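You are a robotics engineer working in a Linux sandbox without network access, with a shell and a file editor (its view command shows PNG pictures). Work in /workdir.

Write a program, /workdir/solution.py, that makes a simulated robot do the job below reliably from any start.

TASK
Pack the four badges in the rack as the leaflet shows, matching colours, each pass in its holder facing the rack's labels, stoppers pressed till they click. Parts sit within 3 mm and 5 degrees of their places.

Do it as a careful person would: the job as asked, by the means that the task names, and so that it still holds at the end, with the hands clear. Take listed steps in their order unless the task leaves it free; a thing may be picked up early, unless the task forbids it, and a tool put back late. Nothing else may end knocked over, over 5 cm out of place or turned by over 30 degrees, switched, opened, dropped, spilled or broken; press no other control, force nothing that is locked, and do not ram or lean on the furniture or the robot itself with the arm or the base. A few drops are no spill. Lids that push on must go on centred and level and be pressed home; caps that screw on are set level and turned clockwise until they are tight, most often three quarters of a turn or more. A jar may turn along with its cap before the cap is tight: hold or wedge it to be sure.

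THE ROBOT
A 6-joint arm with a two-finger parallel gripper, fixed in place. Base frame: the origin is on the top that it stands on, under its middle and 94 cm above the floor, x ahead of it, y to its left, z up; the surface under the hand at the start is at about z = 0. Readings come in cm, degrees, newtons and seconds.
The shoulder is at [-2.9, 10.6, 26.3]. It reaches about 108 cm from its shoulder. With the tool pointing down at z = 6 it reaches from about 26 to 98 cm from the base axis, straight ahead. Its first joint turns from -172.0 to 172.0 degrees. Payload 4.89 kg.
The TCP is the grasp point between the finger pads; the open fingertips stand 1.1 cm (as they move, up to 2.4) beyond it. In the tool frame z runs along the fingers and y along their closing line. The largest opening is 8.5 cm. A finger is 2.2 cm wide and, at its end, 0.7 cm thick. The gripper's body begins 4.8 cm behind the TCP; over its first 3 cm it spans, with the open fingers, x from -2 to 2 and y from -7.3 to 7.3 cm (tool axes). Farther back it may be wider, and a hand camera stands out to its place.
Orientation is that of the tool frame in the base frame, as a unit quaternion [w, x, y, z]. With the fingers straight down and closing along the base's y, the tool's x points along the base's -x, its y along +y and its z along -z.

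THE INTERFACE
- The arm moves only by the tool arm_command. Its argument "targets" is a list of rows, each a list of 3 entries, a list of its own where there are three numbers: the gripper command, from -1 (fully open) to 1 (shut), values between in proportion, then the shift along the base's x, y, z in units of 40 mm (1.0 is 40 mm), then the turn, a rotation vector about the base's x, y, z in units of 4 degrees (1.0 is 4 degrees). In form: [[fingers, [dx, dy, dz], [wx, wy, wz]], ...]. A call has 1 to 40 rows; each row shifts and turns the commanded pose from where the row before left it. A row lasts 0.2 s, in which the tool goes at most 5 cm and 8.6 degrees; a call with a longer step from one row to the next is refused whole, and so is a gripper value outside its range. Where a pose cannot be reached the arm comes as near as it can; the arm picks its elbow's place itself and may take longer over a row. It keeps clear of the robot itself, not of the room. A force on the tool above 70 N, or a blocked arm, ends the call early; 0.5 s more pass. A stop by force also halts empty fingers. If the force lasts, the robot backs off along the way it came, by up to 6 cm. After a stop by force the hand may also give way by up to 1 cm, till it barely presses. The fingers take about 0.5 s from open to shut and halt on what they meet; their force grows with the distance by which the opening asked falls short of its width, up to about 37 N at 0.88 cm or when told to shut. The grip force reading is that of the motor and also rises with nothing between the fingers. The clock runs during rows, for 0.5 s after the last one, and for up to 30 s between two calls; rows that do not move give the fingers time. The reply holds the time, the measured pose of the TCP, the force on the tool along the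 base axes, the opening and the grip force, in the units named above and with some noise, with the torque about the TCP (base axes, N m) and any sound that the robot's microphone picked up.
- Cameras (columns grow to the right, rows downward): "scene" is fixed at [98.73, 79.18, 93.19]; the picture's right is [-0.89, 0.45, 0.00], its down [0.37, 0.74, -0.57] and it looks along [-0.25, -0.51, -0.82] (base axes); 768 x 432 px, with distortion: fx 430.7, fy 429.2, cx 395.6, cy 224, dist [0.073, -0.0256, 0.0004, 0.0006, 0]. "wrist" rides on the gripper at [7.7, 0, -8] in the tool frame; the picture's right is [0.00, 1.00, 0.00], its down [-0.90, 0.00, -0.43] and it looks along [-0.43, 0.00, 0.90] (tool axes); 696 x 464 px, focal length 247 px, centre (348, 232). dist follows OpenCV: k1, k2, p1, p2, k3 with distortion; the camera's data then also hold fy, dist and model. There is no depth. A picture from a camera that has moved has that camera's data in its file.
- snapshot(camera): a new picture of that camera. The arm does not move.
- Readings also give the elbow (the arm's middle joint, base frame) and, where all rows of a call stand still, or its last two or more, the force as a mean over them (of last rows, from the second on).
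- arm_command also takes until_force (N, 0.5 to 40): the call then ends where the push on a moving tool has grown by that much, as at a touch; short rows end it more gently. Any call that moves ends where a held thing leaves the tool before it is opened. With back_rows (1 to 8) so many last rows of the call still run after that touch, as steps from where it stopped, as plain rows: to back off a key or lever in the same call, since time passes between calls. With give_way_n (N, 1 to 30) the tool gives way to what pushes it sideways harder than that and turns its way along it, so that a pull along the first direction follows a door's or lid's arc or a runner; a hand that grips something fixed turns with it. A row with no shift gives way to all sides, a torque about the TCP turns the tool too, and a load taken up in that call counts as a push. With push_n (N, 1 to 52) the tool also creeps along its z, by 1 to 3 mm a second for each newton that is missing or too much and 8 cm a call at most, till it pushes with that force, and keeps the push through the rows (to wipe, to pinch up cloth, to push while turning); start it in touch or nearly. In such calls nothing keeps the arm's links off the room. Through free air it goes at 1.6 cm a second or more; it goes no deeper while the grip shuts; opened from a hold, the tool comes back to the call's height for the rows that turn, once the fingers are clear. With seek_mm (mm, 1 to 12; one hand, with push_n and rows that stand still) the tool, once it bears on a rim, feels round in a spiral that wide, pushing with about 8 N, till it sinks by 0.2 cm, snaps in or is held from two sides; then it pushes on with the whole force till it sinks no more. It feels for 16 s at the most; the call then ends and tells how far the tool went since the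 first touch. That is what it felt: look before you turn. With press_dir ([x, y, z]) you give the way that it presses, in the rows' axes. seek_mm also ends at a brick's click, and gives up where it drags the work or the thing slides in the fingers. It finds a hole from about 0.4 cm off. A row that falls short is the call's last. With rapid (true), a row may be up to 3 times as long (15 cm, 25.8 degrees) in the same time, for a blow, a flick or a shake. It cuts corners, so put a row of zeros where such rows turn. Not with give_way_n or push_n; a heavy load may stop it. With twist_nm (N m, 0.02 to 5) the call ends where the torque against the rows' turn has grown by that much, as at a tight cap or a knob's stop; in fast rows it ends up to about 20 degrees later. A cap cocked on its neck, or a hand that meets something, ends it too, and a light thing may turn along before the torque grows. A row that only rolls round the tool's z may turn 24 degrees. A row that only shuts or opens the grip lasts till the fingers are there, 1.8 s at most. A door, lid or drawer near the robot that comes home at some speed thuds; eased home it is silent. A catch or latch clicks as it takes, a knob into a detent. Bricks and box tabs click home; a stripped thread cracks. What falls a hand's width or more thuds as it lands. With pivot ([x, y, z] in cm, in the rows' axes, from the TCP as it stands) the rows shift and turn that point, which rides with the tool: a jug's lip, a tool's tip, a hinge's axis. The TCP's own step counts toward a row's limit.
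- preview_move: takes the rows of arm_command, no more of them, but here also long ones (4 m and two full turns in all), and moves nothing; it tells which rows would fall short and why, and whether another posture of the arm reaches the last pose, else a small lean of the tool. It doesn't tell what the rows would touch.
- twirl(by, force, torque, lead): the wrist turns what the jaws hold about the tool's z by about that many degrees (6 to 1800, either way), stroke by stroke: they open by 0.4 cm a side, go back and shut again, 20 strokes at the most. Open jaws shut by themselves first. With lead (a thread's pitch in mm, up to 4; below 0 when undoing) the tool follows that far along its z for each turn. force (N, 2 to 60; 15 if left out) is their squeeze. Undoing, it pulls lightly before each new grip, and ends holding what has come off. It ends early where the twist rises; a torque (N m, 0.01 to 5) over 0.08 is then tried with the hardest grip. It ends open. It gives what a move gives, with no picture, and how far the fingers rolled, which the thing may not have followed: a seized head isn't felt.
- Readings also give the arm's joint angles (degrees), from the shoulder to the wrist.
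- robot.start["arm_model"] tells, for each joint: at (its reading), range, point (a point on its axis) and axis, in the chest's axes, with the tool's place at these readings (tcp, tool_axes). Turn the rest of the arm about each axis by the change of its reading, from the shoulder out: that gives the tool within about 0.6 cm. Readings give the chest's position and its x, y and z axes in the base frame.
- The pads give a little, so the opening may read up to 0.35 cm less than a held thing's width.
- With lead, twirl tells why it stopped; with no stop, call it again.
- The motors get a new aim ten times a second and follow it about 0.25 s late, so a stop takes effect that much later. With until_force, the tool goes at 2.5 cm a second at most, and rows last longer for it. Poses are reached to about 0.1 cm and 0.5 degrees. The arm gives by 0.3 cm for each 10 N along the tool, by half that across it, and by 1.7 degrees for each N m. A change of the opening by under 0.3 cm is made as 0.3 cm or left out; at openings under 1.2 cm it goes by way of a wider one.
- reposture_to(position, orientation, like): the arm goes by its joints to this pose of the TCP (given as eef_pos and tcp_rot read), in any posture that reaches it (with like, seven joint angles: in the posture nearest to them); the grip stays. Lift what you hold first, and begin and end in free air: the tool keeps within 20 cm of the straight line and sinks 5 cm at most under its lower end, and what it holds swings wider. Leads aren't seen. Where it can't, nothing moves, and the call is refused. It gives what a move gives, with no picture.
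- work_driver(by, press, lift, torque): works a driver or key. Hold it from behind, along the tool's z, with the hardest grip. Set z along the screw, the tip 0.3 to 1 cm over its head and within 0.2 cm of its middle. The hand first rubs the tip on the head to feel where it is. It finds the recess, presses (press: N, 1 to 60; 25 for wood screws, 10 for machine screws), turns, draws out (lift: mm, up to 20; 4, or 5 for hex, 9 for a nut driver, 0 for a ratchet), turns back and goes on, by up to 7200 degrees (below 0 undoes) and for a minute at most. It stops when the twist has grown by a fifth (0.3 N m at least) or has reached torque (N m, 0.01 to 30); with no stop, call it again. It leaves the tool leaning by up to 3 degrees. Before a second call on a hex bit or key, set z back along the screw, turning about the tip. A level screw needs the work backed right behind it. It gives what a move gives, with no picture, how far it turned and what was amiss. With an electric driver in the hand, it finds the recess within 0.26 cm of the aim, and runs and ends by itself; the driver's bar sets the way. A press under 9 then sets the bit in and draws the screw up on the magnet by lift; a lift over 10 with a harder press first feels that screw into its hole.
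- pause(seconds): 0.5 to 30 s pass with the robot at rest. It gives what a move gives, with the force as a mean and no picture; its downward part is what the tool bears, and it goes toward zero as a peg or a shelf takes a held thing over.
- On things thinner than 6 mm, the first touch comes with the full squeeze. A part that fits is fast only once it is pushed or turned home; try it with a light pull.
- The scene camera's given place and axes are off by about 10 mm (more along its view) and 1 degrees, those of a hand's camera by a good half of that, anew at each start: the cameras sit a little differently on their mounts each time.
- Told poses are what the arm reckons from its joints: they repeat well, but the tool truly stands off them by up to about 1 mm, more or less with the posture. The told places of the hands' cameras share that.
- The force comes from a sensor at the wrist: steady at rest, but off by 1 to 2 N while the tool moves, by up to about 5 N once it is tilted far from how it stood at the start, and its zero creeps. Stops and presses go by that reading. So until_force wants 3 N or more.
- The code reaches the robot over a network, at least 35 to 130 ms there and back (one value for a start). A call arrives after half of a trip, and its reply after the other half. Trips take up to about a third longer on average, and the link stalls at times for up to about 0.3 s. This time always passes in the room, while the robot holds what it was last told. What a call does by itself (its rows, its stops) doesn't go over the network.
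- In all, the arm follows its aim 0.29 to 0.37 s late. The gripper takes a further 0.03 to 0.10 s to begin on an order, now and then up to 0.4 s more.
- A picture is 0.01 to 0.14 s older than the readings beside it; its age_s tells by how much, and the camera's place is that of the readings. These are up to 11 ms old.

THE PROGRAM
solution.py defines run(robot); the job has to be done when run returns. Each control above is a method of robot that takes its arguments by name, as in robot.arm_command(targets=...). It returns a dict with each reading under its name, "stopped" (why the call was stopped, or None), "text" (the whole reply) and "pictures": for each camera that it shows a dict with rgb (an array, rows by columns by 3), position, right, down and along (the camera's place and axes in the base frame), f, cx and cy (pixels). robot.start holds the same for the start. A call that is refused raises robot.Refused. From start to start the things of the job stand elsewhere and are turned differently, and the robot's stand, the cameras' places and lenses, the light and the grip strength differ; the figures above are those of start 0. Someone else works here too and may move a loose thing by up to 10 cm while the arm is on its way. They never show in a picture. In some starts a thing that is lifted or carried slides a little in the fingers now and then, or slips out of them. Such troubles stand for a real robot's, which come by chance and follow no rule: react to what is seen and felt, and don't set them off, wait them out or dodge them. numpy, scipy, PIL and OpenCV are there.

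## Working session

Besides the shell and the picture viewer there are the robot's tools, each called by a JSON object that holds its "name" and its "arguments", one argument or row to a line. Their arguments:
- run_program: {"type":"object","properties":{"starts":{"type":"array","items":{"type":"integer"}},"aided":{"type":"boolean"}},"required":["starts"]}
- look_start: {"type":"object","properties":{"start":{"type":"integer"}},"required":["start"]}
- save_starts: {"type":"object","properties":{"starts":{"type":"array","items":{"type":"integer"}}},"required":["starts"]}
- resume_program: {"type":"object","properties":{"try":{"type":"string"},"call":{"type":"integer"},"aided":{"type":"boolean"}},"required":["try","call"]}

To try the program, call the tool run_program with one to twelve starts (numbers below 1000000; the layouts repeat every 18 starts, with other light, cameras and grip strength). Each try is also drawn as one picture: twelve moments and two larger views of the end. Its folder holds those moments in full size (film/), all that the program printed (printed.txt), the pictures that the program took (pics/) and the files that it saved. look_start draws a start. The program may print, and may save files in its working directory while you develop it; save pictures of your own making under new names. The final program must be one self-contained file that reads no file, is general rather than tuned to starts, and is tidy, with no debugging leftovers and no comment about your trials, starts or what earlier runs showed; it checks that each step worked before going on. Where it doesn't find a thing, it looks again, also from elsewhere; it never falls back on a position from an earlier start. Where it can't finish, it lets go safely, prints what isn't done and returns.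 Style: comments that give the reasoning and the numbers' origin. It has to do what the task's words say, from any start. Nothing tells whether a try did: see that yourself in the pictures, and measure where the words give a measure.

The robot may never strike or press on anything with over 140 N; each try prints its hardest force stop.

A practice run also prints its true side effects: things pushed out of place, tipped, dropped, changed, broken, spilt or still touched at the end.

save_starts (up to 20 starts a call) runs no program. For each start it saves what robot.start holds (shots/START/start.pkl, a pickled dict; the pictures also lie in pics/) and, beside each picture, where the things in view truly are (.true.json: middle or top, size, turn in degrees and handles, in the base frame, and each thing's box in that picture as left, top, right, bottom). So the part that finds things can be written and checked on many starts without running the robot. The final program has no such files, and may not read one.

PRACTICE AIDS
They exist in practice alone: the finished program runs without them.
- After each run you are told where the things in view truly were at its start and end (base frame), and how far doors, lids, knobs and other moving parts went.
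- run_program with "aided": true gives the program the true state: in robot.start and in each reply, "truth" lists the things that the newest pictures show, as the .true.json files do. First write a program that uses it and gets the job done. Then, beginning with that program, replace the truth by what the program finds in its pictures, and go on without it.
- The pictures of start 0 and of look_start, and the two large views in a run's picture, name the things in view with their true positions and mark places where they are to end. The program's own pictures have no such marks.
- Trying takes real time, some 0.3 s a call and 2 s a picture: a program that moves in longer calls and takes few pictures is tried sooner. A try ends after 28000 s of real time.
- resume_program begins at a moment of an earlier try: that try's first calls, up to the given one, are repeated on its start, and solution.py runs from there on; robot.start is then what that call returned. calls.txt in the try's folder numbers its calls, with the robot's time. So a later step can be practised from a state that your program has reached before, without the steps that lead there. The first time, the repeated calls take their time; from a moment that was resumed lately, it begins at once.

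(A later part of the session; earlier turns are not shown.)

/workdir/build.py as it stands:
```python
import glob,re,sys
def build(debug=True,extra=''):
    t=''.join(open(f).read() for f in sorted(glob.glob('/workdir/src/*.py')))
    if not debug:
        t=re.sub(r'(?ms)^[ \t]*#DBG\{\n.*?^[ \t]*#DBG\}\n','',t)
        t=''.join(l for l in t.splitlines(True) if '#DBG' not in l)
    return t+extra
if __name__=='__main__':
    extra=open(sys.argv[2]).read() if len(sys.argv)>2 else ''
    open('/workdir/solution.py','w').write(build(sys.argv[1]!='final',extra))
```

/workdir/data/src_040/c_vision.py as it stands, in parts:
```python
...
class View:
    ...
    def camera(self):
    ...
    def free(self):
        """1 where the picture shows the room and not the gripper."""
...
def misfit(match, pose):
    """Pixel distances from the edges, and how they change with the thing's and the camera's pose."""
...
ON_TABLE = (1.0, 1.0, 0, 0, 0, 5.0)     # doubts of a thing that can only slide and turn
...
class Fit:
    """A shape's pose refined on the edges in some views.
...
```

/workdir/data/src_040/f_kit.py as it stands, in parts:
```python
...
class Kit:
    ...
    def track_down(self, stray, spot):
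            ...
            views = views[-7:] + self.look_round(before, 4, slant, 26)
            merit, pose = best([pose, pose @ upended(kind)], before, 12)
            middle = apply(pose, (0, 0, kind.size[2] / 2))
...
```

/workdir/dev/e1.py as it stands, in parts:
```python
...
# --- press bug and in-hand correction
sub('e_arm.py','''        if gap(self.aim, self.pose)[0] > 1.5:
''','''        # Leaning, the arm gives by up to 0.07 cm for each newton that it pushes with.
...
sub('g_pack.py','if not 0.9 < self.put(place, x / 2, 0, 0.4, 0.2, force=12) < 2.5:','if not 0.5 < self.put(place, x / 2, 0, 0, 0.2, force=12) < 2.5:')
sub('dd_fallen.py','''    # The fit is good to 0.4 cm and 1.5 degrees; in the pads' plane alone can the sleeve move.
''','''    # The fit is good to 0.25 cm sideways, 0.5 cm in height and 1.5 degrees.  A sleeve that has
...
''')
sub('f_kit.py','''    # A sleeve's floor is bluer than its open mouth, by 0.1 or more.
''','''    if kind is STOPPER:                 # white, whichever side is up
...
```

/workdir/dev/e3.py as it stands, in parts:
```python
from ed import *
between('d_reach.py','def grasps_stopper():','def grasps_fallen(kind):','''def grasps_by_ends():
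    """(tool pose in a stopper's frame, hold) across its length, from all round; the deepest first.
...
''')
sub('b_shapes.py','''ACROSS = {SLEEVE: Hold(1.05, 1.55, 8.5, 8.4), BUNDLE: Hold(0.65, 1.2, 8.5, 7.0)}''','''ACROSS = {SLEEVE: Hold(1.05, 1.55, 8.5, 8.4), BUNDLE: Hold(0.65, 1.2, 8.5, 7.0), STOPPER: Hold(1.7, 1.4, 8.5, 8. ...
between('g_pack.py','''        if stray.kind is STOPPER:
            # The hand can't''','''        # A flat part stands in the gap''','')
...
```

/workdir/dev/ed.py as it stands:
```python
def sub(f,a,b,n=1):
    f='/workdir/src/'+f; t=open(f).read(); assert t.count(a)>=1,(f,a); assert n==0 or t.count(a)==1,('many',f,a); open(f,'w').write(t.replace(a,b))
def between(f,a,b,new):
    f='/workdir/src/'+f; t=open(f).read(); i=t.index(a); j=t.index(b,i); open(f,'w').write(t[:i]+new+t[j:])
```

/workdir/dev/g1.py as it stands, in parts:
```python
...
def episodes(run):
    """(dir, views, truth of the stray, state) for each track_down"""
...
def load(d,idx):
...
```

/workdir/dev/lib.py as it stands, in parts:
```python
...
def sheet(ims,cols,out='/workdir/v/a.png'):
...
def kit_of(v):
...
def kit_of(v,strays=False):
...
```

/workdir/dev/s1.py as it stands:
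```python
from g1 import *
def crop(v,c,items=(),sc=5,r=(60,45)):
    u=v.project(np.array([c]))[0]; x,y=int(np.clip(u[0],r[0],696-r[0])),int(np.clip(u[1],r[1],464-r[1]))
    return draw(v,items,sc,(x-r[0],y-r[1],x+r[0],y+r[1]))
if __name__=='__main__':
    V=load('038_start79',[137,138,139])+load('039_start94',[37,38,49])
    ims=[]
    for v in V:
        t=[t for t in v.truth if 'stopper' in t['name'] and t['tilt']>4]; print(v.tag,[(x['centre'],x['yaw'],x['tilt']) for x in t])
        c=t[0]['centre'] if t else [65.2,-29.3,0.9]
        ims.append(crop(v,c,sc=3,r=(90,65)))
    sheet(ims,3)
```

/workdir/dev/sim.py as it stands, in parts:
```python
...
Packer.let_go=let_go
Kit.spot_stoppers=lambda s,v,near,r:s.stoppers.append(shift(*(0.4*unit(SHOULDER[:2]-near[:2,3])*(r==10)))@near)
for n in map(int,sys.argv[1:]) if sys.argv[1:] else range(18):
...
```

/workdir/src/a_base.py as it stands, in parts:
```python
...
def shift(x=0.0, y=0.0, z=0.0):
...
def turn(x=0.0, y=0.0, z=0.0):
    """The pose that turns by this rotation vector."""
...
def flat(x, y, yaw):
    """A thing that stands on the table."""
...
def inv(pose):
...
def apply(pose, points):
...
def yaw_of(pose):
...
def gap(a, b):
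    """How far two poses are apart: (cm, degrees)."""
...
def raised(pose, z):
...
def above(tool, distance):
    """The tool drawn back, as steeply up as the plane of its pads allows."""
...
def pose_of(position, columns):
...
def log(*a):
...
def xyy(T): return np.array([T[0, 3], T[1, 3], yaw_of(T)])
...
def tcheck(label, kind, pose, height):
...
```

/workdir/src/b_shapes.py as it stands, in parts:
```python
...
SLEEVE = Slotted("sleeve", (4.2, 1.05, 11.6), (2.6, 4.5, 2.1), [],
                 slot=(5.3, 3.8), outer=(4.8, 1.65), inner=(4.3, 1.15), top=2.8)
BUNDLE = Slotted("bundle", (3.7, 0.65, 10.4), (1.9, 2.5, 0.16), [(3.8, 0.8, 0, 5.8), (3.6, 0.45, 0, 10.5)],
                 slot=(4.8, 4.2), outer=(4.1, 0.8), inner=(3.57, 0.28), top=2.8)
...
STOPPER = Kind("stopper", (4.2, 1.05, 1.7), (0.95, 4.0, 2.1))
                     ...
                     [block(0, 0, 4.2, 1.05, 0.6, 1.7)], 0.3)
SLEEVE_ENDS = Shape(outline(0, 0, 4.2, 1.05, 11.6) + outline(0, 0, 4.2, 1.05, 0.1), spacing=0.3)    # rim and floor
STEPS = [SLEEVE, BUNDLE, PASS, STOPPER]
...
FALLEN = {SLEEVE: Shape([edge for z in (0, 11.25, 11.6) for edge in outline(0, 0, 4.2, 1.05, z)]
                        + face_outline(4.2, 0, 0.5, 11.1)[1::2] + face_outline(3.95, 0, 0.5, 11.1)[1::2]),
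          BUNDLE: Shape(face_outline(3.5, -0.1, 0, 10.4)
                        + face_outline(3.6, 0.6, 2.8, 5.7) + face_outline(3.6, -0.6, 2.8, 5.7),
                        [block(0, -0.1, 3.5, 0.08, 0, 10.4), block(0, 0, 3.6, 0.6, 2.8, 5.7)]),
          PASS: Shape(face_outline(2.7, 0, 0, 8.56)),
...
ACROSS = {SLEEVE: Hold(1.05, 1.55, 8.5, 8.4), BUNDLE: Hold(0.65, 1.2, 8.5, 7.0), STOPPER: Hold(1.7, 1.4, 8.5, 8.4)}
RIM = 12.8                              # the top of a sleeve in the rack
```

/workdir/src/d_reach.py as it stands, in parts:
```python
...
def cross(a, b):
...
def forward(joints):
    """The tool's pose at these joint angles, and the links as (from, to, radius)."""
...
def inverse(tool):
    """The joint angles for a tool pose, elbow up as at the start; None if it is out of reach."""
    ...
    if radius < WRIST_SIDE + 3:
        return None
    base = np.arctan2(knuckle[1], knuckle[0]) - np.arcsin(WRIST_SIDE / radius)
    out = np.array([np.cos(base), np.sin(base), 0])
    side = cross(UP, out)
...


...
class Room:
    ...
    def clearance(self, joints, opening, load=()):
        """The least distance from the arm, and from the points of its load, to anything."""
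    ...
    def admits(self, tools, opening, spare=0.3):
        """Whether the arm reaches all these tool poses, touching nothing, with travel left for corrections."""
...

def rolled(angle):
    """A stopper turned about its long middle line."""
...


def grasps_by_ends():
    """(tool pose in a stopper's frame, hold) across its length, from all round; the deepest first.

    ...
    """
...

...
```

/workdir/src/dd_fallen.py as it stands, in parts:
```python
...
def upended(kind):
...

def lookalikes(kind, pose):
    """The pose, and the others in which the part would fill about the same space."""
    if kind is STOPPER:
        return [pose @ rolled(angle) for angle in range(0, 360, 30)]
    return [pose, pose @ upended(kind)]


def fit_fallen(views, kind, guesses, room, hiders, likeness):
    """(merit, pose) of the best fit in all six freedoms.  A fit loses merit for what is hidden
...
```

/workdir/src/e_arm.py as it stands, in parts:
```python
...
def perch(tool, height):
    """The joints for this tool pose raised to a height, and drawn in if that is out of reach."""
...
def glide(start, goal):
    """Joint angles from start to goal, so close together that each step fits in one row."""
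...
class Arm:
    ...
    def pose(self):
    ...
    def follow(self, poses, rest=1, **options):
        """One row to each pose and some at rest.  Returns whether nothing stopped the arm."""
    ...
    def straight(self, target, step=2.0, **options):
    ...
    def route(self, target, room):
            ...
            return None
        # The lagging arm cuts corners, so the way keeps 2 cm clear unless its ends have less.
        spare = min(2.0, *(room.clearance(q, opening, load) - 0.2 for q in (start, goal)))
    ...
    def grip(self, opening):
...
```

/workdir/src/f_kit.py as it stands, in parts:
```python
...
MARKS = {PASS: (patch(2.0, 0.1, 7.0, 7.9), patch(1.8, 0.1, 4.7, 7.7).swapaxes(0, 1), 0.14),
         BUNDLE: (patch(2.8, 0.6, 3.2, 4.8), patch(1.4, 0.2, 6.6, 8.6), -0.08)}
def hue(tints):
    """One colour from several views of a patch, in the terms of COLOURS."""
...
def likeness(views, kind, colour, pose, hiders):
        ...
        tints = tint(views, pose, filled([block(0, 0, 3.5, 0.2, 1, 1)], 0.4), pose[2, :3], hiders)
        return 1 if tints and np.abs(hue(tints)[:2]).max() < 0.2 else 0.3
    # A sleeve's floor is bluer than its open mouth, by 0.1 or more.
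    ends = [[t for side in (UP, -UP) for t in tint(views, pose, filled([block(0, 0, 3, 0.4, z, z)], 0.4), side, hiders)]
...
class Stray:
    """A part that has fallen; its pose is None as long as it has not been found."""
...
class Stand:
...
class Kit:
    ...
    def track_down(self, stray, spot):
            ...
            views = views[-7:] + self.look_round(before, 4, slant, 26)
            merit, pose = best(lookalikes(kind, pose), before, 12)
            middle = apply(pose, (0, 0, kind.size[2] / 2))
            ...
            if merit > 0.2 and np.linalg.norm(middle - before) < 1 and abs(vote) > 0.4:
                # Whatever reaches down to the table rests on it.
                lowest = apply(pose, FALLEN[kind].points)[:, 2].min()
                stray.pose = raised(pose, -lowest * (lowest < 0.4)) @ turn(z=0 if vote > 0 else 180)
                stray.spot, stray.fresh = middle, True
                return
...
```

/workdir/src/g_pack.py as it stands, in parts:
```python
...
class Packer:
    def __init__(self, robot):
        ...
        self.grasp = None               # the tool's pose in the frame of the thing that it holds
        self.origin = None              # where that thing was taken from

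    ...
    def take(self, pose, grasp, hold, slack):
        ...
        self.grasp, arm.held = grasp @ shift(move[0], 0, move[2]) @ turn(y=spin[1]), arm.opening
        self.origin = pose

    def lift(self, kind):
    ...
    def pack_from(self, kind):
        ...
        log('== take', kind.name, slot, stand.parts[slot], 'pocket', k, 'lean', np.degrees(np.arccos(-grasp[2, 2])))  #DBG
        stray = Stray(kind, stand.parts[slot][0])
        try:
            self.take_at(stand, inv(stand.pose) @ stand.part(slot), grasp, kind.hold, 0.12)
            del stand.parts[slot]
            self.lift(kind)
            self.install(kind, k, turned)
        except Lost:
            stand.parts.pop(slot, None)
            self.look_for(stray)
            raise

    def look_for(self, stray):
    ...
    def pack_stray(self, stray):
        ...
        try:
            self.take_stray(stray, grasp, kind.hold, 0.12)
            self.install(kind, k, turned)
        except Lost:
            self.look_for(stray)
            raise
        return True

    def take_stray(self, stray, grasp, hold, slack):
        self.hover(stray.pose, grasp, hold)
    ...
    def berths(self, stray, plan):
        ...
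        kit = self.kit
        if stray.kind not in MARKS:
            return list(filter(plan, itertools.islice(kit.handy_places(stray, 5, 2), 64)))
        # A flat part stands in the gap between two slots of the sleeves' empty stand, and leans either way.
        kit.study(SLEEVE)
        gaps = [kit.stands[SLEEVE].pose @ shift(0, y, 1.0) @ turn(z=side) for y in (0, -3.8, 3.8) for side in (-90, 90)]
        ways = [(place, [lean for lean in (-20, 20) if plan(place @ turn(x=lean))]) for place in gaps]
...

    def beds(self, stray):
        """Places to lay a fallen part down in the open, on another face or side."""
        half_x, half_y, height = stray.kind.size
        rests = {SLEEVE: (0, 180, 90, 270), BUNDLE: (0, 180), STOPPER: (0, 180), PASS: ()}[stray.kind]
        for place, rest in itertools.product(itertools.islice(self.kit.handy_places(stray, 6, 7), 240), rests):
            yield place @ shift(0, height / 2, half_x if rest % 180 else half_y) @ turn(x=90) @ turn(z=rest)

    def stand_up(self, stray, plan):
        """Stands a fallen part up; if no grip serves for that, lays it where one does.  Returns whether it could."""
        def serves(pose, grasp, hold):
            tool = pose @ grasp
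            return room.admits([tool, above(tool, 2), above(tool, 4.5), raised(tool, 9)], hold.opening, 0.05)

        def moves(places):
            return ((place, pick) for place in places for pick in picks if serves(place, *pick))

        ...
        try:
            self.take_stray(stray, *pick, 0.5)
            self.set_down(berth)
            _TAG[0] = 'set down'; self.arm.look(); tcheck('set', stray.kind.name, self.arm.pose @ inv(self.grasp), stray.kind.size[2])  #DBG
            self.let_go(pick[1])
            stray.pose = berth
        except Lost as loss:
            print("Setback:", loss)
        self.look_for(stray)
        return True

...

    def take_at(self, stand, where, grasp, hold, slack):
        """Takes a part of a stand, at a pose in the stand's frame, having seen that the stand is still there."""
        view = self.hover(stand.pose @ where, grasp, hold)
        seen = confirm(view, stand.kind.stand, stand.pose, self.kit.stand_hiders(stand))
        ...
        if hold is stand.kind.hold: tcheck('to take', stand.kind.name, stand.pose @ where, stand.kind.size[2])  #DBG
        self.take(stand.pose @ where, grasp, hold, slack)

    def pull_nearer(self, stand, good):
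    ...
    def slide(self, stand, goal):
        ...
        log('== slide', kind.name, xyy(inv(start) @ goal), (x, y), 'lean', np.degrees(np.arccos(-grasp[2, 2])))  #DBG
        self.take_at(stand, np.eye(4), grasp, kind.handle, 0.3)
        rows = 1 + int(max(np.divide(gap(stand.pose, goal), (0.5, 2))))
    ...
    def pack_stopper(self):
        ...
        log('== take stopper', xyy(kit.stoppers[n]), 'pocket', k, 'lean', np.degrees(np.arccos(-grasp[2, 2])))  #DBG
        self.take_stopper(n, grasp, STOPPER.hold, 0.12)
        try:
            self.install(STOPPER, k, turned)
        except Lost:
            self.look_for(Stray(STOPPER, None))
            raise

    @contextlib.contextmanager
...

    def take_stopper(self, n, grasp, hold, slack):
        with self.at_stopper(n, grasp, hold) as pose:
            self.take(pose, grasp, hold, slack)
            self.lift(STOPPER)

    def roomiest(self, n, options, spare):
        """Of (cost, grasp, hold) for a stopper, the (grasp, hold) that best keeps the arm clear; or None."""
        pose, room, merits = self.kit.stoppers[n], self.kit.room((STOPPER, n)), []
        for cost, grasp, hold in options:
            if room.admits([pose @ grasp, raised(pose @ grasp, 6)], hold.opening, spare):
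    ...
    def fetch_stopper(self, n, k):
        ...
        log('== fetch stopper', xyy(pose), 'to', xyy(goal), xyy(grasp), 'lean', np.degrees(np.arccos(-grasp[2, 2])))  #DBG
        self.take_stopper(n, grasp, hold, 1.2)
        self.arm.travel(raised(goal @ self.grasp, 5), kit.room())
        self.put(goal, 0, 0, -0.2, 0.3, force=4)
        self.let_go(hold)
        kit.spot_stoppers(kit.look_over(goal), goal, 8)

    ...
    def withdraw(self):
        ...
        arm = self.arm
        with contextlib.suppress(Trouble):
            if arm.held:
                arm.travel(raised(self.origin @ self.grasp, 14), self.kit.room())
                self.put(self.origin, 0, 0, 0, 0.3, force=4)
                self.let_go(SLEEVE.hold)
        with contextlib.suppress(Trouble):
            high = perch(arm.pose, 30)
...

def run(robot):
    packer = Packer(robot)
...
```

```bash
cd /workdir/dev; grep -B12 'no clear way' ../runs/042_start108/log.txt | grep -E 'look|==' | cut -c1-150;  grep -B6 'no clear way' ../runs/042_start118/log.txt | grep -E 'look|==|tracked 10' | cut -c1-150 | head -4; cat > s3.py <<'E'
from g1 import *
import os; os.chdir('/tmp')
def setup(d,i):
    v,=load(d,[i]); k=kit_of(v,True); P=Packer.__new__(Packer); P.kit=k; P.arm=k.arm; P.arm.joints=inverse(v.tool); return v,k,P
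def why(start,target,room,opening):
    goal=inverse(target); print('q',start,goal,[round(room.clearance(q,opening),1) for q in (start,goal)])
    for h in (0,22,30,38,46,56):
        stops=[start,*([perch(forward(start)[0],h),perch(target,h)] if h else []),goal]
        print(h,[None if a is None or b is None else round(min(room.clearance(q,opening) for q in glide(a,b)),1) for a,b in zip(stops,stops[1:])])
if __name__=='__main__':
  for d,i in (('042_start108',int(sys.argv[1])),('042_start118',int(sys.argv[2]))):
    v,k,P=setup(d,i); s=k.strays[-1] if k.strays else None
    if s is None: continue
    got={}
    def take_stray(stray,g,h,sl): got['g']=g; got['pose']=stray.pose
    def set_down(b): got['b']=b; raise Stuck
    P.take_stray=take_stray; P.set_down=set_down
    try: P.stand_up(s,lambda pose:P.plan(STOPPER,pose,s,[0,1,2,3],55))
    except Stuck: pass
    room=k.room(); T=got['pose']@got['g']
    why(inverse(v.tool),above(T,4.4),room,8.5); why(inverse(raised(T,6)),raised(got['b']@got['g'],5),k.room(s),8.5)
E
```

```text
look 61 hover [69.38, 20.73, 6.83]
look 62 gripped stopper [69.37, 20.68, 2.44]
== stand up stopper [68.1, 7.07, 1.05] 0.0 grasp [0.0, 0.65, 0.85] lean 90.0
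== stand up stopper [68.1, 7.07, 1.05] 0.0 grasp [0.0, 0.65, 0.85] lean 90.0
== stand up stopper [63.48, 12.5, 1.05] 0.0 grasp [0.0, 0.65, 0.85] lean 90.0
```

```bash
cd /workdir/dev; grep -E 'look|no clear way' ../runs/042_start118/log.txt | grep -B1 'no clear' | head -3;  grep -E 'look|no clear way' ../runs/042_start118/log.txt | grep -A1 'no clear' | head -3; N=$(grep -E 'look|no clear way' ../runs/042_start118/log.txt | grep -B1 'no clear' | head -1 | cut -d' ' -f2); python s3.py 61 $N
```

```text
look 244 track stopper [69.24, 11.18, 17.23]
! setback no clear way for the arm
--
! setback no clear way for the arm
look 245 track stopper [79.02, 36.03, 27.66]
--
q [ 16.47  43.48  99.32 153.36 118.24  68.83] [ 16.35  43.49  99.44 153.55 118.1   68.69] [np.float64(3.2), np.float64(3.1)]
0 [np.float64(3.1)]
22 [np.float64(3.3), np.float64(9.7), np.float64(3.1)]
30 [np.float64(2.9), np.float64(11.5), np.float64(2.9)]
38 [np.float64(2.7), np.float64(11.5), np.float64(2.7)]
46 [np.float64(2.4), np.float64(11.5), np.float64(2.4)]
56 [np.float64(1.7), np.float64(11.5), np.float64(1.7)]
q [ 16.35  41.78  99.39 151.78 118.11  68.7 ] [-13.89  54.27 121.98 218.07  42.14 140.35] [np.float64(3.2), np.float64(1.7)]
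0 [np.float64(-2.0)]
22 [np.float64(3.8), np.float64(5.2), np.float64(1.2)]
30 [np.float64(3.6), np.float64(11.5), np.float64(1.0)]
38 [np.float64(3.3), np.float64(11.5), np.float64(0.9)]
46 [np.float64(2.9), np.float64(11.5), np.float64(0.8)]
56 [np.float64(2.3), np.float64(10.3), np.float64(0.7)]
q [   0.     38.06   76.84   95.73   95.23 -155.13] [  1.95  41.46 104.92 164.72  81.79 -23.03] [np.float64(6.6), np.float64(2.5)]
0 [np.float64(-1.3)]
22 [np.float64(8.3), np.float64(6.8), np.float64(2.1)]
30 [np.float64(8.6), np.float64(11.5), np.float64(1.9)]
38 [np.float64(8.5), np.float64(11.5), np.float64(1.4)]
46 [np.float64(8.3), np.float64(11.5), np.float64(0.9)]
56 [np.float64(8.1), np.float64(11.5), np.float64(0.2)]
q [  1.95  39.62 104.92 162.88  81.79 -23.02] [  2.77  39.5   99.37 137.85 109.98  92.95] [np.float64(2.5), np.float64(3.0)]
0 [np.float64(2.1)]
22 [np.float64(2.7), np.float64(8.6), np.float64(2.6)]
30 [np.float64(2.4), np.float64(11.5), np.float64(2.3)]
38 [np.float64(1.7), np.float64(11.5), np.float64(2.0)]
46 [np.float64(1.1), np.float64(11.5), np.float64(1.7)]
56 [np.float64(0.3), np.float64(11.5), np.float64(1.3)]
```

```bash
cd /workdir/dev; cat > e4.py <<'E'
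from ed import *
between('e_arm.py','''        # The lagging arm cuts corners''','''        return None

    def travel''','''        # The lagging arm cuts corners, so the way keeps 2 cm clear unless its ends have less, or else 0.8 cm less.
        wanted = min(2.0, *(room.clearance(q, opening, load) - 0.2 for q in (start, goal)))
        for spare, height in itertools.product((wanted, np.clip(wanted - 0.8, 0.4, wanted)), (0, 22, 30, 38, 46, 56)):
            stops = [start, *([perch(self.pose, height), perch(target, height)] if height else []), goal]
            if all(q is not None for q in stops):
                way = [q for a, b in zip(stops, stops[1:]) for q in glide(a, b)]
                halves = [(a + b) / 2 for a, b in zip([start, *way], way)]
                if all(room.clearance(q, opening, load) > spare for q in way + halves):
                    return way
''')
sub('f_kit.py','''        return 1 if tints and np.abs(hue(tints)[:2]).max() < 0.2 else 0.3
''','''        white = tints and np.abs(hue(tints)[:2]).max() < 0.2
        # Its edges are faint and alike, so a way of lying that needs no prop counts for more.
        tilt, lowest = np.degrees(np.arccos(min(pose[2, 2], 1))), apply(pose, FALLEN[kind].points)[:, 2].min()
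        rests = np.abs(np.abs(STOPPER_RESTS) - tilt).min() < 8 and abs(lowest) < 0.25
        return (1 if white else 0.3) * (1 if rests else 0.7)
''')
sub('b_shapes.py','''SLEEVE_ENDS =''','''STOPPER_RESTS = (0, 62, -62, 90, -90, 180)      # its rolls at rest: on the plug, on plug and head, on a side, on its top
SLEEVE_ENDS =''')
sub('dd_fallen.py','''        return [pose @ rolled(angle) for angle in range(0, 360, 30)]
''','''        level = flat(*apply(pose, (0, 0, 0.85))[:2], yaw_of(pose))
        return [pose @ rolled(angle) for angle in range(0, 360, 45)] + [laid(level, angle) for angle in STOPPER_RESTS]
''')
between('d_reach.py','def rolled(angle):','def grasps_by_ends','')
sub('b_shapes.py','''RIM = 12.8                              # the top of a sleeve in the rack
''','''RIM = 12.8                              # the top of a sleeve in the rack


def rolled(angle):
    """A stopper turned about its long middle line."""
    return shift(z=0.85) @ turn(x=angle) @ shift(z=-0.85)


def laid(place, angle):
    """A stopper that touches the table at a place, rolled by an angle."""
    return raised(place @ rolled(angle), -apply(rolled(angle), FALLEN[STOPPER].points)[:, 2].min())
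''')
E
python e4.py; cat > s4.py <<'E'
from g1 import *
import lib,os; os.chdir('/tmp')
L=[]; lib.log=lambda *a:L.append(a); lib.tcheck=lambda *a:None
def runep(e):
    V=load(e['d'],e['v']); k=kit_of(V[0],True); s=Stray(STOPPER,None); k.strays=[x for x in k.strays if x.pose is not None]+[s]
    q=[V[:6]]+[V[i:i+4] for i in range(6,len(V),4)]
    k.look_round=lambda *a:q.pop(0) if q else []; k.survey=lambda:[]
    spot=np.mean([v.camera[:3,3] for v in V[:6]],0); L.clear(); k.track_down(s,spot)
    T={tuple(t['centre']):t for v in V for t in v.truth if 'stopper' in t['name']}
    if s.pose is None: return 'NONE'
    c=apply(s.pose,(0,0,.85)); t=min(T.values(),key=lambda t:np.linalg.norm(c-t['centre'])); tilt=np.degrees(np.arccos(s.pose[2,2]))
    return ('' if abs(tilt-t['tilt'])<10 else 'BAD')+'t%d/%d,%.1f,%.2f'%(t['tilt'],tilt,np.linalg.norm(c-t['centre']),[l for l in L if l[0]=='! tracked'][-1][2])
if __name__=='__main__':
    E=[e for r in sys.argv[1:] for e in episodes(r) if e['kind']=='stopper' and len(e['v'])>=10]
    import multiprocessing as mp
    with mp.Pool(2) as p: print(*[f'{i}:{r}' for i,r in enumerate(p.map(runep,E))])
E
time OMP_NUM_THREADS=1 python s4.py 041 042
```

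```text
Still running in the background as job /tmp/bash_jobs.1000/1ada64c1eea5 (pid 13938).
```

```bash
top -bn1 | head -12; cat /tmp/bash_jobs.1000/1ada64c1eea5/std*
```

```text
top - 14:49:19 up 10:48,  0 users,  load average: 2.28, 1.99, 1.29
Tasks: 85 total, 3 running, 82 sleep, 0 d-sleep, 0 stopped, 0 zombie
%Cpu(s):100.0 us,  0.0 sy,  0.0 ni,  0.0 id,  0.0 wa,  0.0 hi,  0.0 si,  0.0 st 
MiB Mem :   3984.7 total,   3120.9 free,    560.9 used,    549.5 buff/cache     
MiB Swap:      0.0 total,      0.0 free,      0.0 used.   3423.8 avail Mem 

  PID USER      PR  NI    VIRT    RES    SHR S  %CPU  %MEM     TIME+ COMMAND
13944 agent     20   0  548544 146156  24084 R 103.4   3.6   9:43.02 python3.13
13945 agent     20   0  550676 148856  23976 R  98.5   3.6   9:43.16 python3.13
 8376 root      20   0       0      0      0 I   4.9   0.0   1:34.47 kdamond.0
    1 root      10 -10   67712  14256   9928 S   0.0   0.3   3:42.91 process_a+
    2 root      20   0       0      0      0 S   0.0   0.0   0:00.02 kthreadd
```

```bash
cd /workdir/dev; cat > e5.py <<'E'
from ed import *
# berths and beds of a stopper
sub('g_pack.py','''        if stray.kind not in MARKS:
            return list(filter(plan, itertools.islice(kit.handy_places(stray, 5, 2), 64)))
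''','''        if stray.kind not in MARKS:
            places = list(filter(plan, itertools.islice(kit.handy_places(stray, 5, 2), 64)))
            # Let go within 40 degrees of upright, a stopper settles on its plug.
            return places if stray.kind is SLEEVE else [laid(place, a) for a in (0, 12, -12, 25, -25) for place in places]
''')
between('g_pack.py','''    def beds(self, stray):''','''    def stand_up(''','''    def beds(self, stray):
        """Places to lay a fallen part down in the open: on either face, or on a side unless it is flat."""
        half_x, half_y, height = stray.kind.size
        for place in itertools.islice(self.kit.handy_places(stray, 6, 7), 240):
            if stray.kind is STOPPER:
                yield from (laid(place, angle) for angle in (90, -90, 105, -105))
            for rest in {SLEEVE: (0, 180, 90, 270), BUNDLE: (0, 180)}.get(stray.kind, ()):
                yield place @ shift(0, height / 2, half_x if rest % 180 else half_y) @ turn(x=90) @ turn(z=rest)

''')
sub('g_pack.py','''            tool = pose @ grasp
            return room.admits([tool, above(tool, 2), above(tool, 4.5), raised(tool, 9)], hold.opening, 0.05)
''','''            tool = pose @ grasp
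            # Down at a stopper's height, a hand that leans by over 50 degrees meets the table.
            return ((stray.kind is not STOPPER or tool[2, 2] < -0.64)
                    and room.admits([tool, above(tool, 2), above(tool, 4.5), raised(tool, 9)], hold.opening, 0.05))
''')
# a part that can't be got rid of goes back
sub('g_pack.py','''        stray = Stray(kind, stand.parts[slot][0])
        try:
            self.take_at(stand, inv(stand.pose) @ stand.part(slot), grasp, kind.hold, 0.12)
            del stand.parts[slot]
            self.lift(kind)
            self.install(kind, k, turned)
        except Lost:
            stand.parts.pop(slot, None)
            self.look_for(stray)
            raise
''','''        with self.minding(Stray(kind, stand.parts[slot][0])):
            try:
                self.take_at(stand, inv(stand.pose) @ stand.part(slot), grasp, kind.hold, 0.12)
            except Lost:
                del stand.parts[slot]
                raise
            del stand.parts[slot]
            self.lift(kind)
            self.install(kind, k, turned)

    @contextlib.contextmanager
    def minding(self, stray):
        """If the work on a part fails, sets it down again unless it has fallen, and looks where it is."""
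        try:
            yield
        except Trouble as trouble:
            if self.arm.held or isinstance(trouble, Lost):
                self.put_back()
                self.look_for(stray)
            raise

    def put_back(self):
        """Sets down what the hand holds where it came from."""
        with contextlib.suppress(Lost):
            if self.arm.held:
                log('! put back')  #DBG
                pose, hold = self.origin
                self.arm.travel(raised(pose @ self.grasp, 8), self.kit.room())
                self.arm.straight(raised(pose @ self.grasp, -0.4), step=0.3, until_force=4)
                self.let_go(hold)
''')
sub('g_pack.py','''        try:
            self.take_stray(stray, grasp, kind.hold, 0.12)
            self.install(kind, k, turned)
        except Lost:
            self.look_for(stray)
            raise
        return True
''','''        with self.minding(stray):
            self.take_stray(stray, grasp, kind.hold, 0.12)
            self.install(kind, k, turned)
        return True
''')
sub('g_pack.py','''        try:
            self.take_stray(stray, *pick, 0.5)''','''        with self.minding(stray):
            self.take_stray(stray, *pick, 0.5)''')
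sub('g_pack.py','''            stray.pose = berth
        except Lost as loss:
            print("Setback:", loss)
        self.look_for(stray)
''','''        stray.pose = berth
        self.look_for(stray)
''')
sub('g_pack.py','''        self.take_stopper(n, grasp, STOPPER.hold, 0.12)
        try:
            self.install(STOPPER, k, turned)
        except Lost:
            self.look_for(Stray(STOPPER, None))
            raise
''','''        with self.at_stopper(n, grasp, STOPPER.hold) as pose:
            self.take(pose, grasp, STOPPER.hold, 0.12)
        with self.minding(Stray(STOPPER, None)):
            self.lift(STOPPER)
            self.install(STOPPER, k, turned)
''')
between('g_pack.py','''    def take_stopper(self''','''    def roomiest(''','')
sub('g_pack.py','''        self.take_stopper(n, grasp, hold, 1.2)
        self.arm.travel(raised(goal @ self.grasp, 5), kit.room())
        self.put(goal, 0, 0, -0.2, 0.3, force=4)
        self.let_go(hold)
''','''        with self.at_stopper(n, grasp, hold) as pose:
            self.take(pose, grasp, hold, 1.2)
        with self.minding(Stray(STOPPER, None)):
            self.lift(STOPPER)
            self.arm.travel(raised(goal @ self.grasp, 5), kit.room())
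            self.put(goal, 0, 0, -0.2, 0.3, force=4)
            self.let_go(hold)
''')
sub('g_pack.py','''        self.origin = None              # where that thing was taken from''','''        self.origin = None              # where that thing was taken from, and by which hold''')
sub('g_pack.py','''        self.origin = pose
''','''        self.origin = pose, hold
''')
sub('g_pack.py','''        with contextlib.suppress(Trouble):
            if arm.held:
                arm.travel(raised(self.origin @ self.grasp, 14), self.kit.room())
                self.put(self.origin, 0, 0, 0, 0.3, force=4)
                self.let_go(SLEEVE.hold)
''','''        with contextlib.suppress(Trouble):
            self.put_back()
''')
E
sleep 420; cat /tmp/bash_jobs.1000/1ada64c1eea5/std*
```

```text
real	12m48.734s
user	22m15.903s
sys	0m27.839s
0:t62/62,0.2,0.49 1:t0/2,0.1,0.62 2:t0/4,0.1,0.57 3:t62/64,0.2,0.59 4:t0/0,0.1,0.63 5:t0/2,0.1,0.67 6:t0/1,0.1,0.70 7:t90/90,0.0,0.52 8:t0/1,0.1,0.61 9:t62/64,0.2,0.53 10:t0/2,0.1,0.51 11:t0/3,0.1,0.58 12:t0/2,0.0,0.63 13:t90/91,0.1,0.52 14:t0/2,0.1,0.56 15:t90/91,0.1,0.55 16:t0/2,0.0,0.57 17:t0/1,0.2,0.54 18:t56/58,0.1,0.61 19:BADt0/174,0.1,0.53 20:t180/179,0.1,0.43 21:t0/0,0.1,0.54 22:t180/179,0.1,0.58 23:t0/0,0.1,0.52 24:t180/179,0.1,0.44 25:t0/0,0.1,0.54 26:t180/175,0.1,0.56 27:t180/179,0.1,0.65 28:t90/90,0.0,0.51 29:t90/90,0.1,0.52 30:t90/92,0.0,0.53 31:t90/91,0.1,0.54 32:t90/89,0.1,0.51 33:t90/91,0.1,0.52 34:BADt0/172,0.3,0.52 35:t90/93,0.2,0.45 36:t180/177,0.2,0.53 37:t90/88,0.1,0.38 38:BADt0/178,0.1,0.51 39:t180/178,0.1,0.53 40:t180/179,0.0,0.48 41:BADt90/178,0.2,0.39
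```

```bash
cd /workdir/dev; python e5.py; cat > s5.py <<'E'
from s1 import *
import lib,os; os.chdir('/tmp')
E=[e for r in ('041','042') for e in episodes(r) if e['kind']=='stopper' and len(e['v'])>=10]
def truth_of(e,V):
    c=e['fits'][-1][2]; T={tuple(t['centre']):t for v in V for t in v.truth if 'stopper' in t['name']}
    return min(T.values(),key=lambda t:np.linalg.norm(c-t['centre']))
if __name__=='__main__':
  ims=[]
  for i in (19,38,20):
    e=E[i]; V=load(e['d'],e['v']); t=truth_of(e,V); k=kit_of(V[0]); H=k.hiders(); print(i,e['d'],e['v'][0],t['centre'],t['tilt'])
    for a in (0,180):
        f=Fit(V,FALLEN[STOPPER],laid(flat(*t['centre'][:2],t['yaw']),a),ON_TABLE,(3,2,2),H)
        print(a,round(f.support,2),[(z,[ (int(sum((m.weight*(abs(misfit(m,f.pose)[0])<1))[(abs(m.points[:,2]-z)<.01)&((abs(m.tangents[:,0])>.7)==al)].sum() for m in f.matches)),int(sum(((abs(m.points[:,2]-z)<.01)&((abs(m.tangents[:,0])>.7)==al)).sum() for m in f.matches))) for al in (True,False)]) for z in (1.7,0.6,0)])
    ims+=[crop(v,t['centre'],sc=4,r=(50,45)) for v in V[6:10]]
  sheet(ims,4)
E
python s5.py
```

```text
19 042_start118 42 [68.2, 4.0, 0.9] 0
0 0.53 [(1.7, [(401, 560), (79, 140)]), (0.6, [(228, 280), (26, 56)]), (0, [(91, 104), (0, 5)])]
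180 0.49 [(1.7, [(167, 280), (26, 56)]), (0.6, [(371, 506), (68, 106)]), (0, [(176, 520), (33, 100)])]
38 042_start118 265 [67.8, 22.3, 0.9] 0
0 0.61 [(1.7, [(361, 560), (86, 140)]), (0.6, [(150, 280), (31, 56)]), (0, [(46, 52), (8, 10)])]
180 0.39 [(1.7, [(160, 280), (11, 56)]), (0.6, [(353, 504), (69, 116)]), (0, [(153, 520), (24, 100)])]
20 042_start118 54 [56.2, -4.6, 0.9] 180
0 0.48 [(1.7, [(259, 560), (50, 140)]), (0.6, [(171, 280), (36, 56)]), (0, [(78, 104), (15, 15)])]
180 0.68 [(1.7, [(215, 280), (44, 56)]), (0.6, [(309, 504), (74, 116)]), (0, [(420, 520), (65, 100)])]
```

View /workdir/v/a.png

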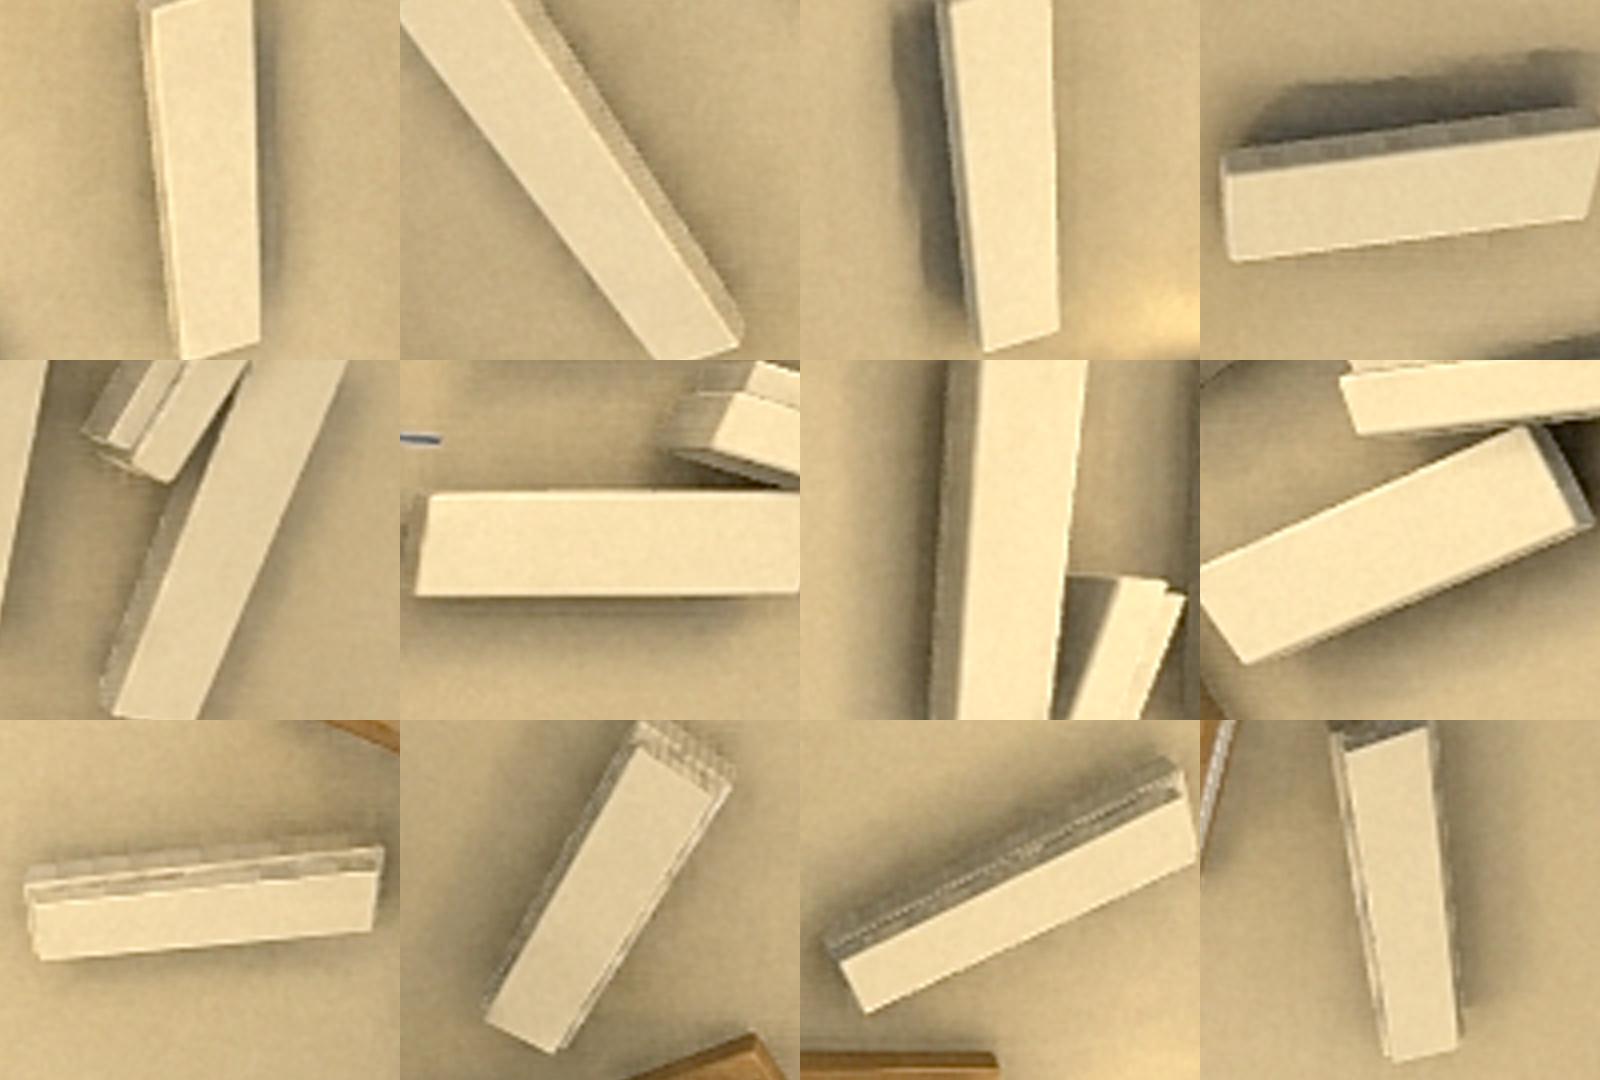

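```bash
cd /workdir/dev; cat > s6.py <<'E'
from s5 import *
R=[]
for i,e in enumerate(E):
    V=load(e['d'],e['v'][:10]); t=truth_of(e,V); k=kit_of(V[0],True); H=k.hiders()
    if t['tilt'] not in (0,62,90,180): continue
    out=[]
    for W,doubt in ((V,(1,1,1,10,10,10)),(V[6:],(1,1,1,10,10,10)),(V,(1,1,.05,1,1,10)),(V[6:],(1,1,.05,1,1,10))):
        s={}
        for a in STOPPER_RESTS:
            f=Fit(W,FALLEN[STOPPER],laid(flat(*t['centre'][:2],t['yaw']),a),doubt,(4,3,2,2),H)
            tilt=np.degrees(np.arccos(f.pose[2,2])); low=apply(f.pose,FALLEN[STOPPER].points)[:,2].min()
            s[abs(a)]=max(s.get(abs(a),0),f.support*(1 if abs(tilt-abs(a))<8 and abs(low)<.25 else .7))
        out.append(s[t['tilt']]/max(v for a,v in s.items() if a!=t['tilt']))
    R.append([i,t['tilt'],*out])
R=np.array(R); print(np.sort(R[:,2:],0)[:8].T); print(R[R[:,2:].min(1)<1.05])
E
time python s6.py
```

```text
[[1.04 1.05 1.06 1.11 1.13 1.16 1.16 1.17]
 [0.88 0.9  0.92 0.92 1.02 1.03 1.08 1.1 ]
 [1.12 1.12 1.13 1.18 1.18 1.19 1.21 1.21]
 [0.97 1.04 1.1  1.1  1.14 1.17 1.18 1.19]]
[[ 15.    90.     1.54   1.03   1.19   0.97]
 [ 26.   180.     1.81   0.92   1.33   1.37]
 [ 27.   180.     1.46   0.92   1.5    1.14]
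 [ 29.    90.     1.04   1.47   1.12   1.29]
 [ 36.   180.     1.53   0.9    1.36   1.04]
 [ 38.     0.     1.05   1.1    1.26   1.53]
 [ 39.   180.     2.1    1.02   1.35   1.47]
 [ 41.    90.     1.16   0.88   1.12   1.22]]
real	1m24.135s
user	1m23.811s
sys	0m0.216s
```

```bash
cd /workdir/dev; cat > s6.py <<'E'
from s5 import *
R=[]
for i,e in enumerate(E):
    V=load(e['d'],e['v'][:10]); t=truth_of(e,V); k=kit_of(V[0],True); H=k.hiders()
    n,mer,c,z,y=e['fits'][-1]; P=pose_of(c,[np.cross(y,z),y,z])@shift(z=-.85); free=Fit(V,FALLEN[STOPPER],P,(1,1,1,10,10,10),(3,2,2),H)
    out=[]
    for doubt,reach in (((.3,.3,.3,0,3,3),(4,3,2,2)),((.1,.03,.03,0,1,1),(3,2,2))):
        s={}
        for a in STOPPER_RESTS:
            f=Fit(V,FALLEN[STOPPER],laid(flat(*c[:2],yaw_of(P)),a),doubt,reach,H)
            low=apply(f.pose,FALLEN[STOPPER].points)[:,2].min()
            s[abs(a)]=max(s.get(abs(a),0),f.support*(1 if abs(low)<.25 else .7))
        tt=min(s,key=lambda a:abs(a-t['tilt']))
        out+=[s[tt]/max(v for a,v in s.items() if a!=tt),max(s.values())/free.support]
    R.append([i,t['tilt'],*out])
R=np.array(R); print(np.sort(R[:,2:],0)[:8].T); print(R[(R[:,2::2].min(1)<1.1)|(R[:,1]==56)])
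E
time python s6.py
```

```text
[[1.1  1.12 1.14 1.15 1.15 1.16 1.17 1.18]
 [0.94 0.95 0.95 0.96 0.97 0.98 0.98 0.98]
 [1.11 1.11 1.12 1.17 1.22 1.25 1.25 1.27]
 [0.83 0.94 0.95 0.95 0.96 0.97 0.97 0.97]]
[[18.   56.    1.69  0.99  1.62  1.  ]]
real	0m57.774s
user	0m57.723s
sys	0m0.180s
```

```bash
cd /workdir/dev; cat > e6.py <<'E'
from ed import *
between('f_kit.py','''        white = tints and''','''    # A sleeve's floor is bluer''','''        return 1 if tints and np.abs(hue(tints)[:2]).max() < 0.2 else 0.3
''')
between('dd_fallen.py','def lookalikes(','def fit_fallen(','''def lowest(kind, pose):
    return apply(pose, FALLEN[kind].points)[:, 2].min()


def resting_stopper(views, pose, hiders):
    """A stopper's edges are faint and alike, so a free fit may have it rolled the wrong way.  This
    gives the way of resting on the table that fits best, unless the free fit is clearly better."""
    level, shape = flat(*apply(pose, (0, 0, 0.85))[:2], yaw_of(pose)), FALLEN[STOPPER]
    fits = [Fit(views, shape, laid(level, angle), (0.3, 0.3, 0.3, 0, 3, 3), (4, 3, 2, 2), hiders)
            for angle in STOPPER_RESTS]
    best = max(fits, key=lambda fit: fit.support * (abs(lowest(STOPPER, fit.pose)) < 0.25))
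    return best.pose if best.support > 0.85 * Fit(views, shape, pose, hiders=hiders).support else pose


''')
sub('f_kit.py','best(lookalikes(kind, pose), before, 12)','best([pose, pose @ upended(kind)], before, 12)')
sub('f_kit.py','''                # Whatever reaches down to the table rests on it.
                lowest = apply(pose, FALLEN[kind].points)[:, 2].min()
                stray.pose = raised(pose, -lowest * (lowest < 0.4)) @ turn(z=0 if vote > 0 else 180)
''','''                pose = resting_stopper(views, pose, hiders) if kind is STOPPER else pose
                log('! tracked 0 0 [0,0,0] z', pose[:3, 2]); tcheck('tracked', kind.name, pose, kind.size[2])  #DBG
                foot = lowest(kind, pose)       # whatever reaches down to the table rests on it
                stray.pose = raised(pose, -foot * (foot < 0.4)) @ turn(z=0 if vote > 0 else 180)
''')
sub('b_shapes.py','''def laid(place, angle):
    """A stopper that touches the table at a place, rolled by an angle."""
    return raised(place @ rolled(angle), -apply(rolled(angle), FALLEN[STOPPER].points)[:, 2].min())
''','''def lowest(kind, pose):
    return apply(pose, FALLEN[kind].points)[:, 2].min()


def laid(place, angle):
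    """A stopper that touches the table at a place, rolled by an angle."""
    return raised(place @ rolled(angle), -lowest(STOPPER, rolled(angle)))
''')
sub('dd_fallen.py','''def lowest(kind, pose):
    return apply(pose, FALLEN[kind].points)[:, 2].min()


''','')
E
python e6.py; cd ..; sed -i 's/^def run(robot):/def run(robot):/' dev/x7.py; (echo "DROPS=7"; cat dev/x7.py) > dev/x7a.py; python build.py dbg dev/x7a.py; grep -n "def pack_from" -A48 src/g_pack.py | tail -28
```

```text
251-        log('== take', kind.name, slot, stand.parts[slot], 'pocket', k, 'lean', np.degrees(np.arccos(-grasp[2, 2])))  #DBG
252-        with self.minding(Stray(kind, stand.parts[slot][0])):
253-            try:
254-                self.take_at(stand, inv(stand.pose) @ stand.part(slot), grasp, kind.hold, 0.12)
255-            except Lost:
256-                del stand.parts[slot]
257-                raise
258-            del stand.parts[slot]
259-            self.lift(kind)
260-            self.install(kind, k, turned)
261-
262-    @contextlib.contextmanager
263-    def minding(self, stray):
264-        """If the work on a part fails, sets it down again unless it has fallen, and looks where it is."""
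265-        try:
266-            yield
267-        except Trouble as trouble:
268-            if self.arm.held or isinstance(trouble, Lost):
269-                self.put_back()
270-                self.look_for(stray)
271-            raise
272-
273-    def put_back(self):
274-        """Sets down what the hand holds where it came from."""
275-        with contextlib.suppress(Lost):
276-            if self.arm.held:
277-                log('! put back')  #DBG
278-                pose, hold = self.origin
```

```bash
cd /workdir/dev; cat > e7.py <<'E'
from ed import *
between('g_pack.py','''        with self.minding(Stray(kind, stand.parts[slot][0])):''','''    def put_back(self):''','''        pose = self.approach(stand, inv(stand.pose) @ stand.part(slot), grasp, kind.hold)
        with self.minding(Stray(kind, stand.parts.pop(slot)[0])):
            self.take(pose, grasp, kind.hold, 0.12)
            self.lift(kind)
            self.install(kind, k, turned)

    @contextlib.contextmanager
    def minding(self, stray):
        """If the work on a part fails, sets it down again unless it has fallen, and looks where it is."""
        try:
            yield
        except Trouble:
            self.put_back()
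            self.look_for(stray)
            raise

''')
sub('g_pack.py','''    def take_at(self, stand, where, grasp, hold, slack):
        """Takes a part of a stand, at a pose in the stand's frame, having seen that the stand is still there."""
''','''    def approach(self, stand, where, grasp, hold):
        """Hovers over a pose in a stand's frame and sees that the stand is still there; returns that pose."""
''')
sub('g_pack.py','''        self.take(stand.pose @ where, grasp, hold, slack)
''','''        return stand.pose @ where
''')
between('g_pack.py','''        self.take_at(stand, np.eye(4)''','''        return True

    def pack_stopper''','''        self.take(self.approach(stand, np.eye(4), grasp, kind.handle), grasp, kind.handle, 0.3)
        rows = 1 + int(max(np.divide(gap(stand.pose, goal), (0.5, 2))))
        way = [between(stand.pose, goal, (k + 1) / rows) @ self.grasp for k in range(rows)]
        try:
            self.arm.follow(way, until_force=12)
        finally:
            reached = self.arm.pose @ inv(self.grasp)
            stand.pose = flat(*reached[:2, 3], yaw_of(reached))
            log('! slid', xyy(inv(goal) @ reached), self.arm.reply['stopped'] and 'stopped')  #DBG
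            self.arm.grip(kind.handle.opening)
            self.let_go(kind.handle)
''')
E
python e7.py; cd ..; python build.py dbg dev/x7a.py; cd dev; sed -i 's/^Kit.spot_stoppers=/Kit.spot_stoppers=/' sim.py; timeout 400 python sim.py 1 13 2>&1 | cut -c1-400
```

```text
All four badges are packed.
1|2726|h16.9 l1.6 T3|4s|study B 1|slide B [-1,-4,-60] (-4.8,-4.2) L15|slide B [-3,3,60] (-4.8,-4.2) L15
All four badges are packed.
13|2684|h17.1 l2.1 T19|4s|study B 1|slide B [5,-4,-30] (4.8,-4.2) L0|slide B [-6,1,30] (4.8,-4.2) L0
```

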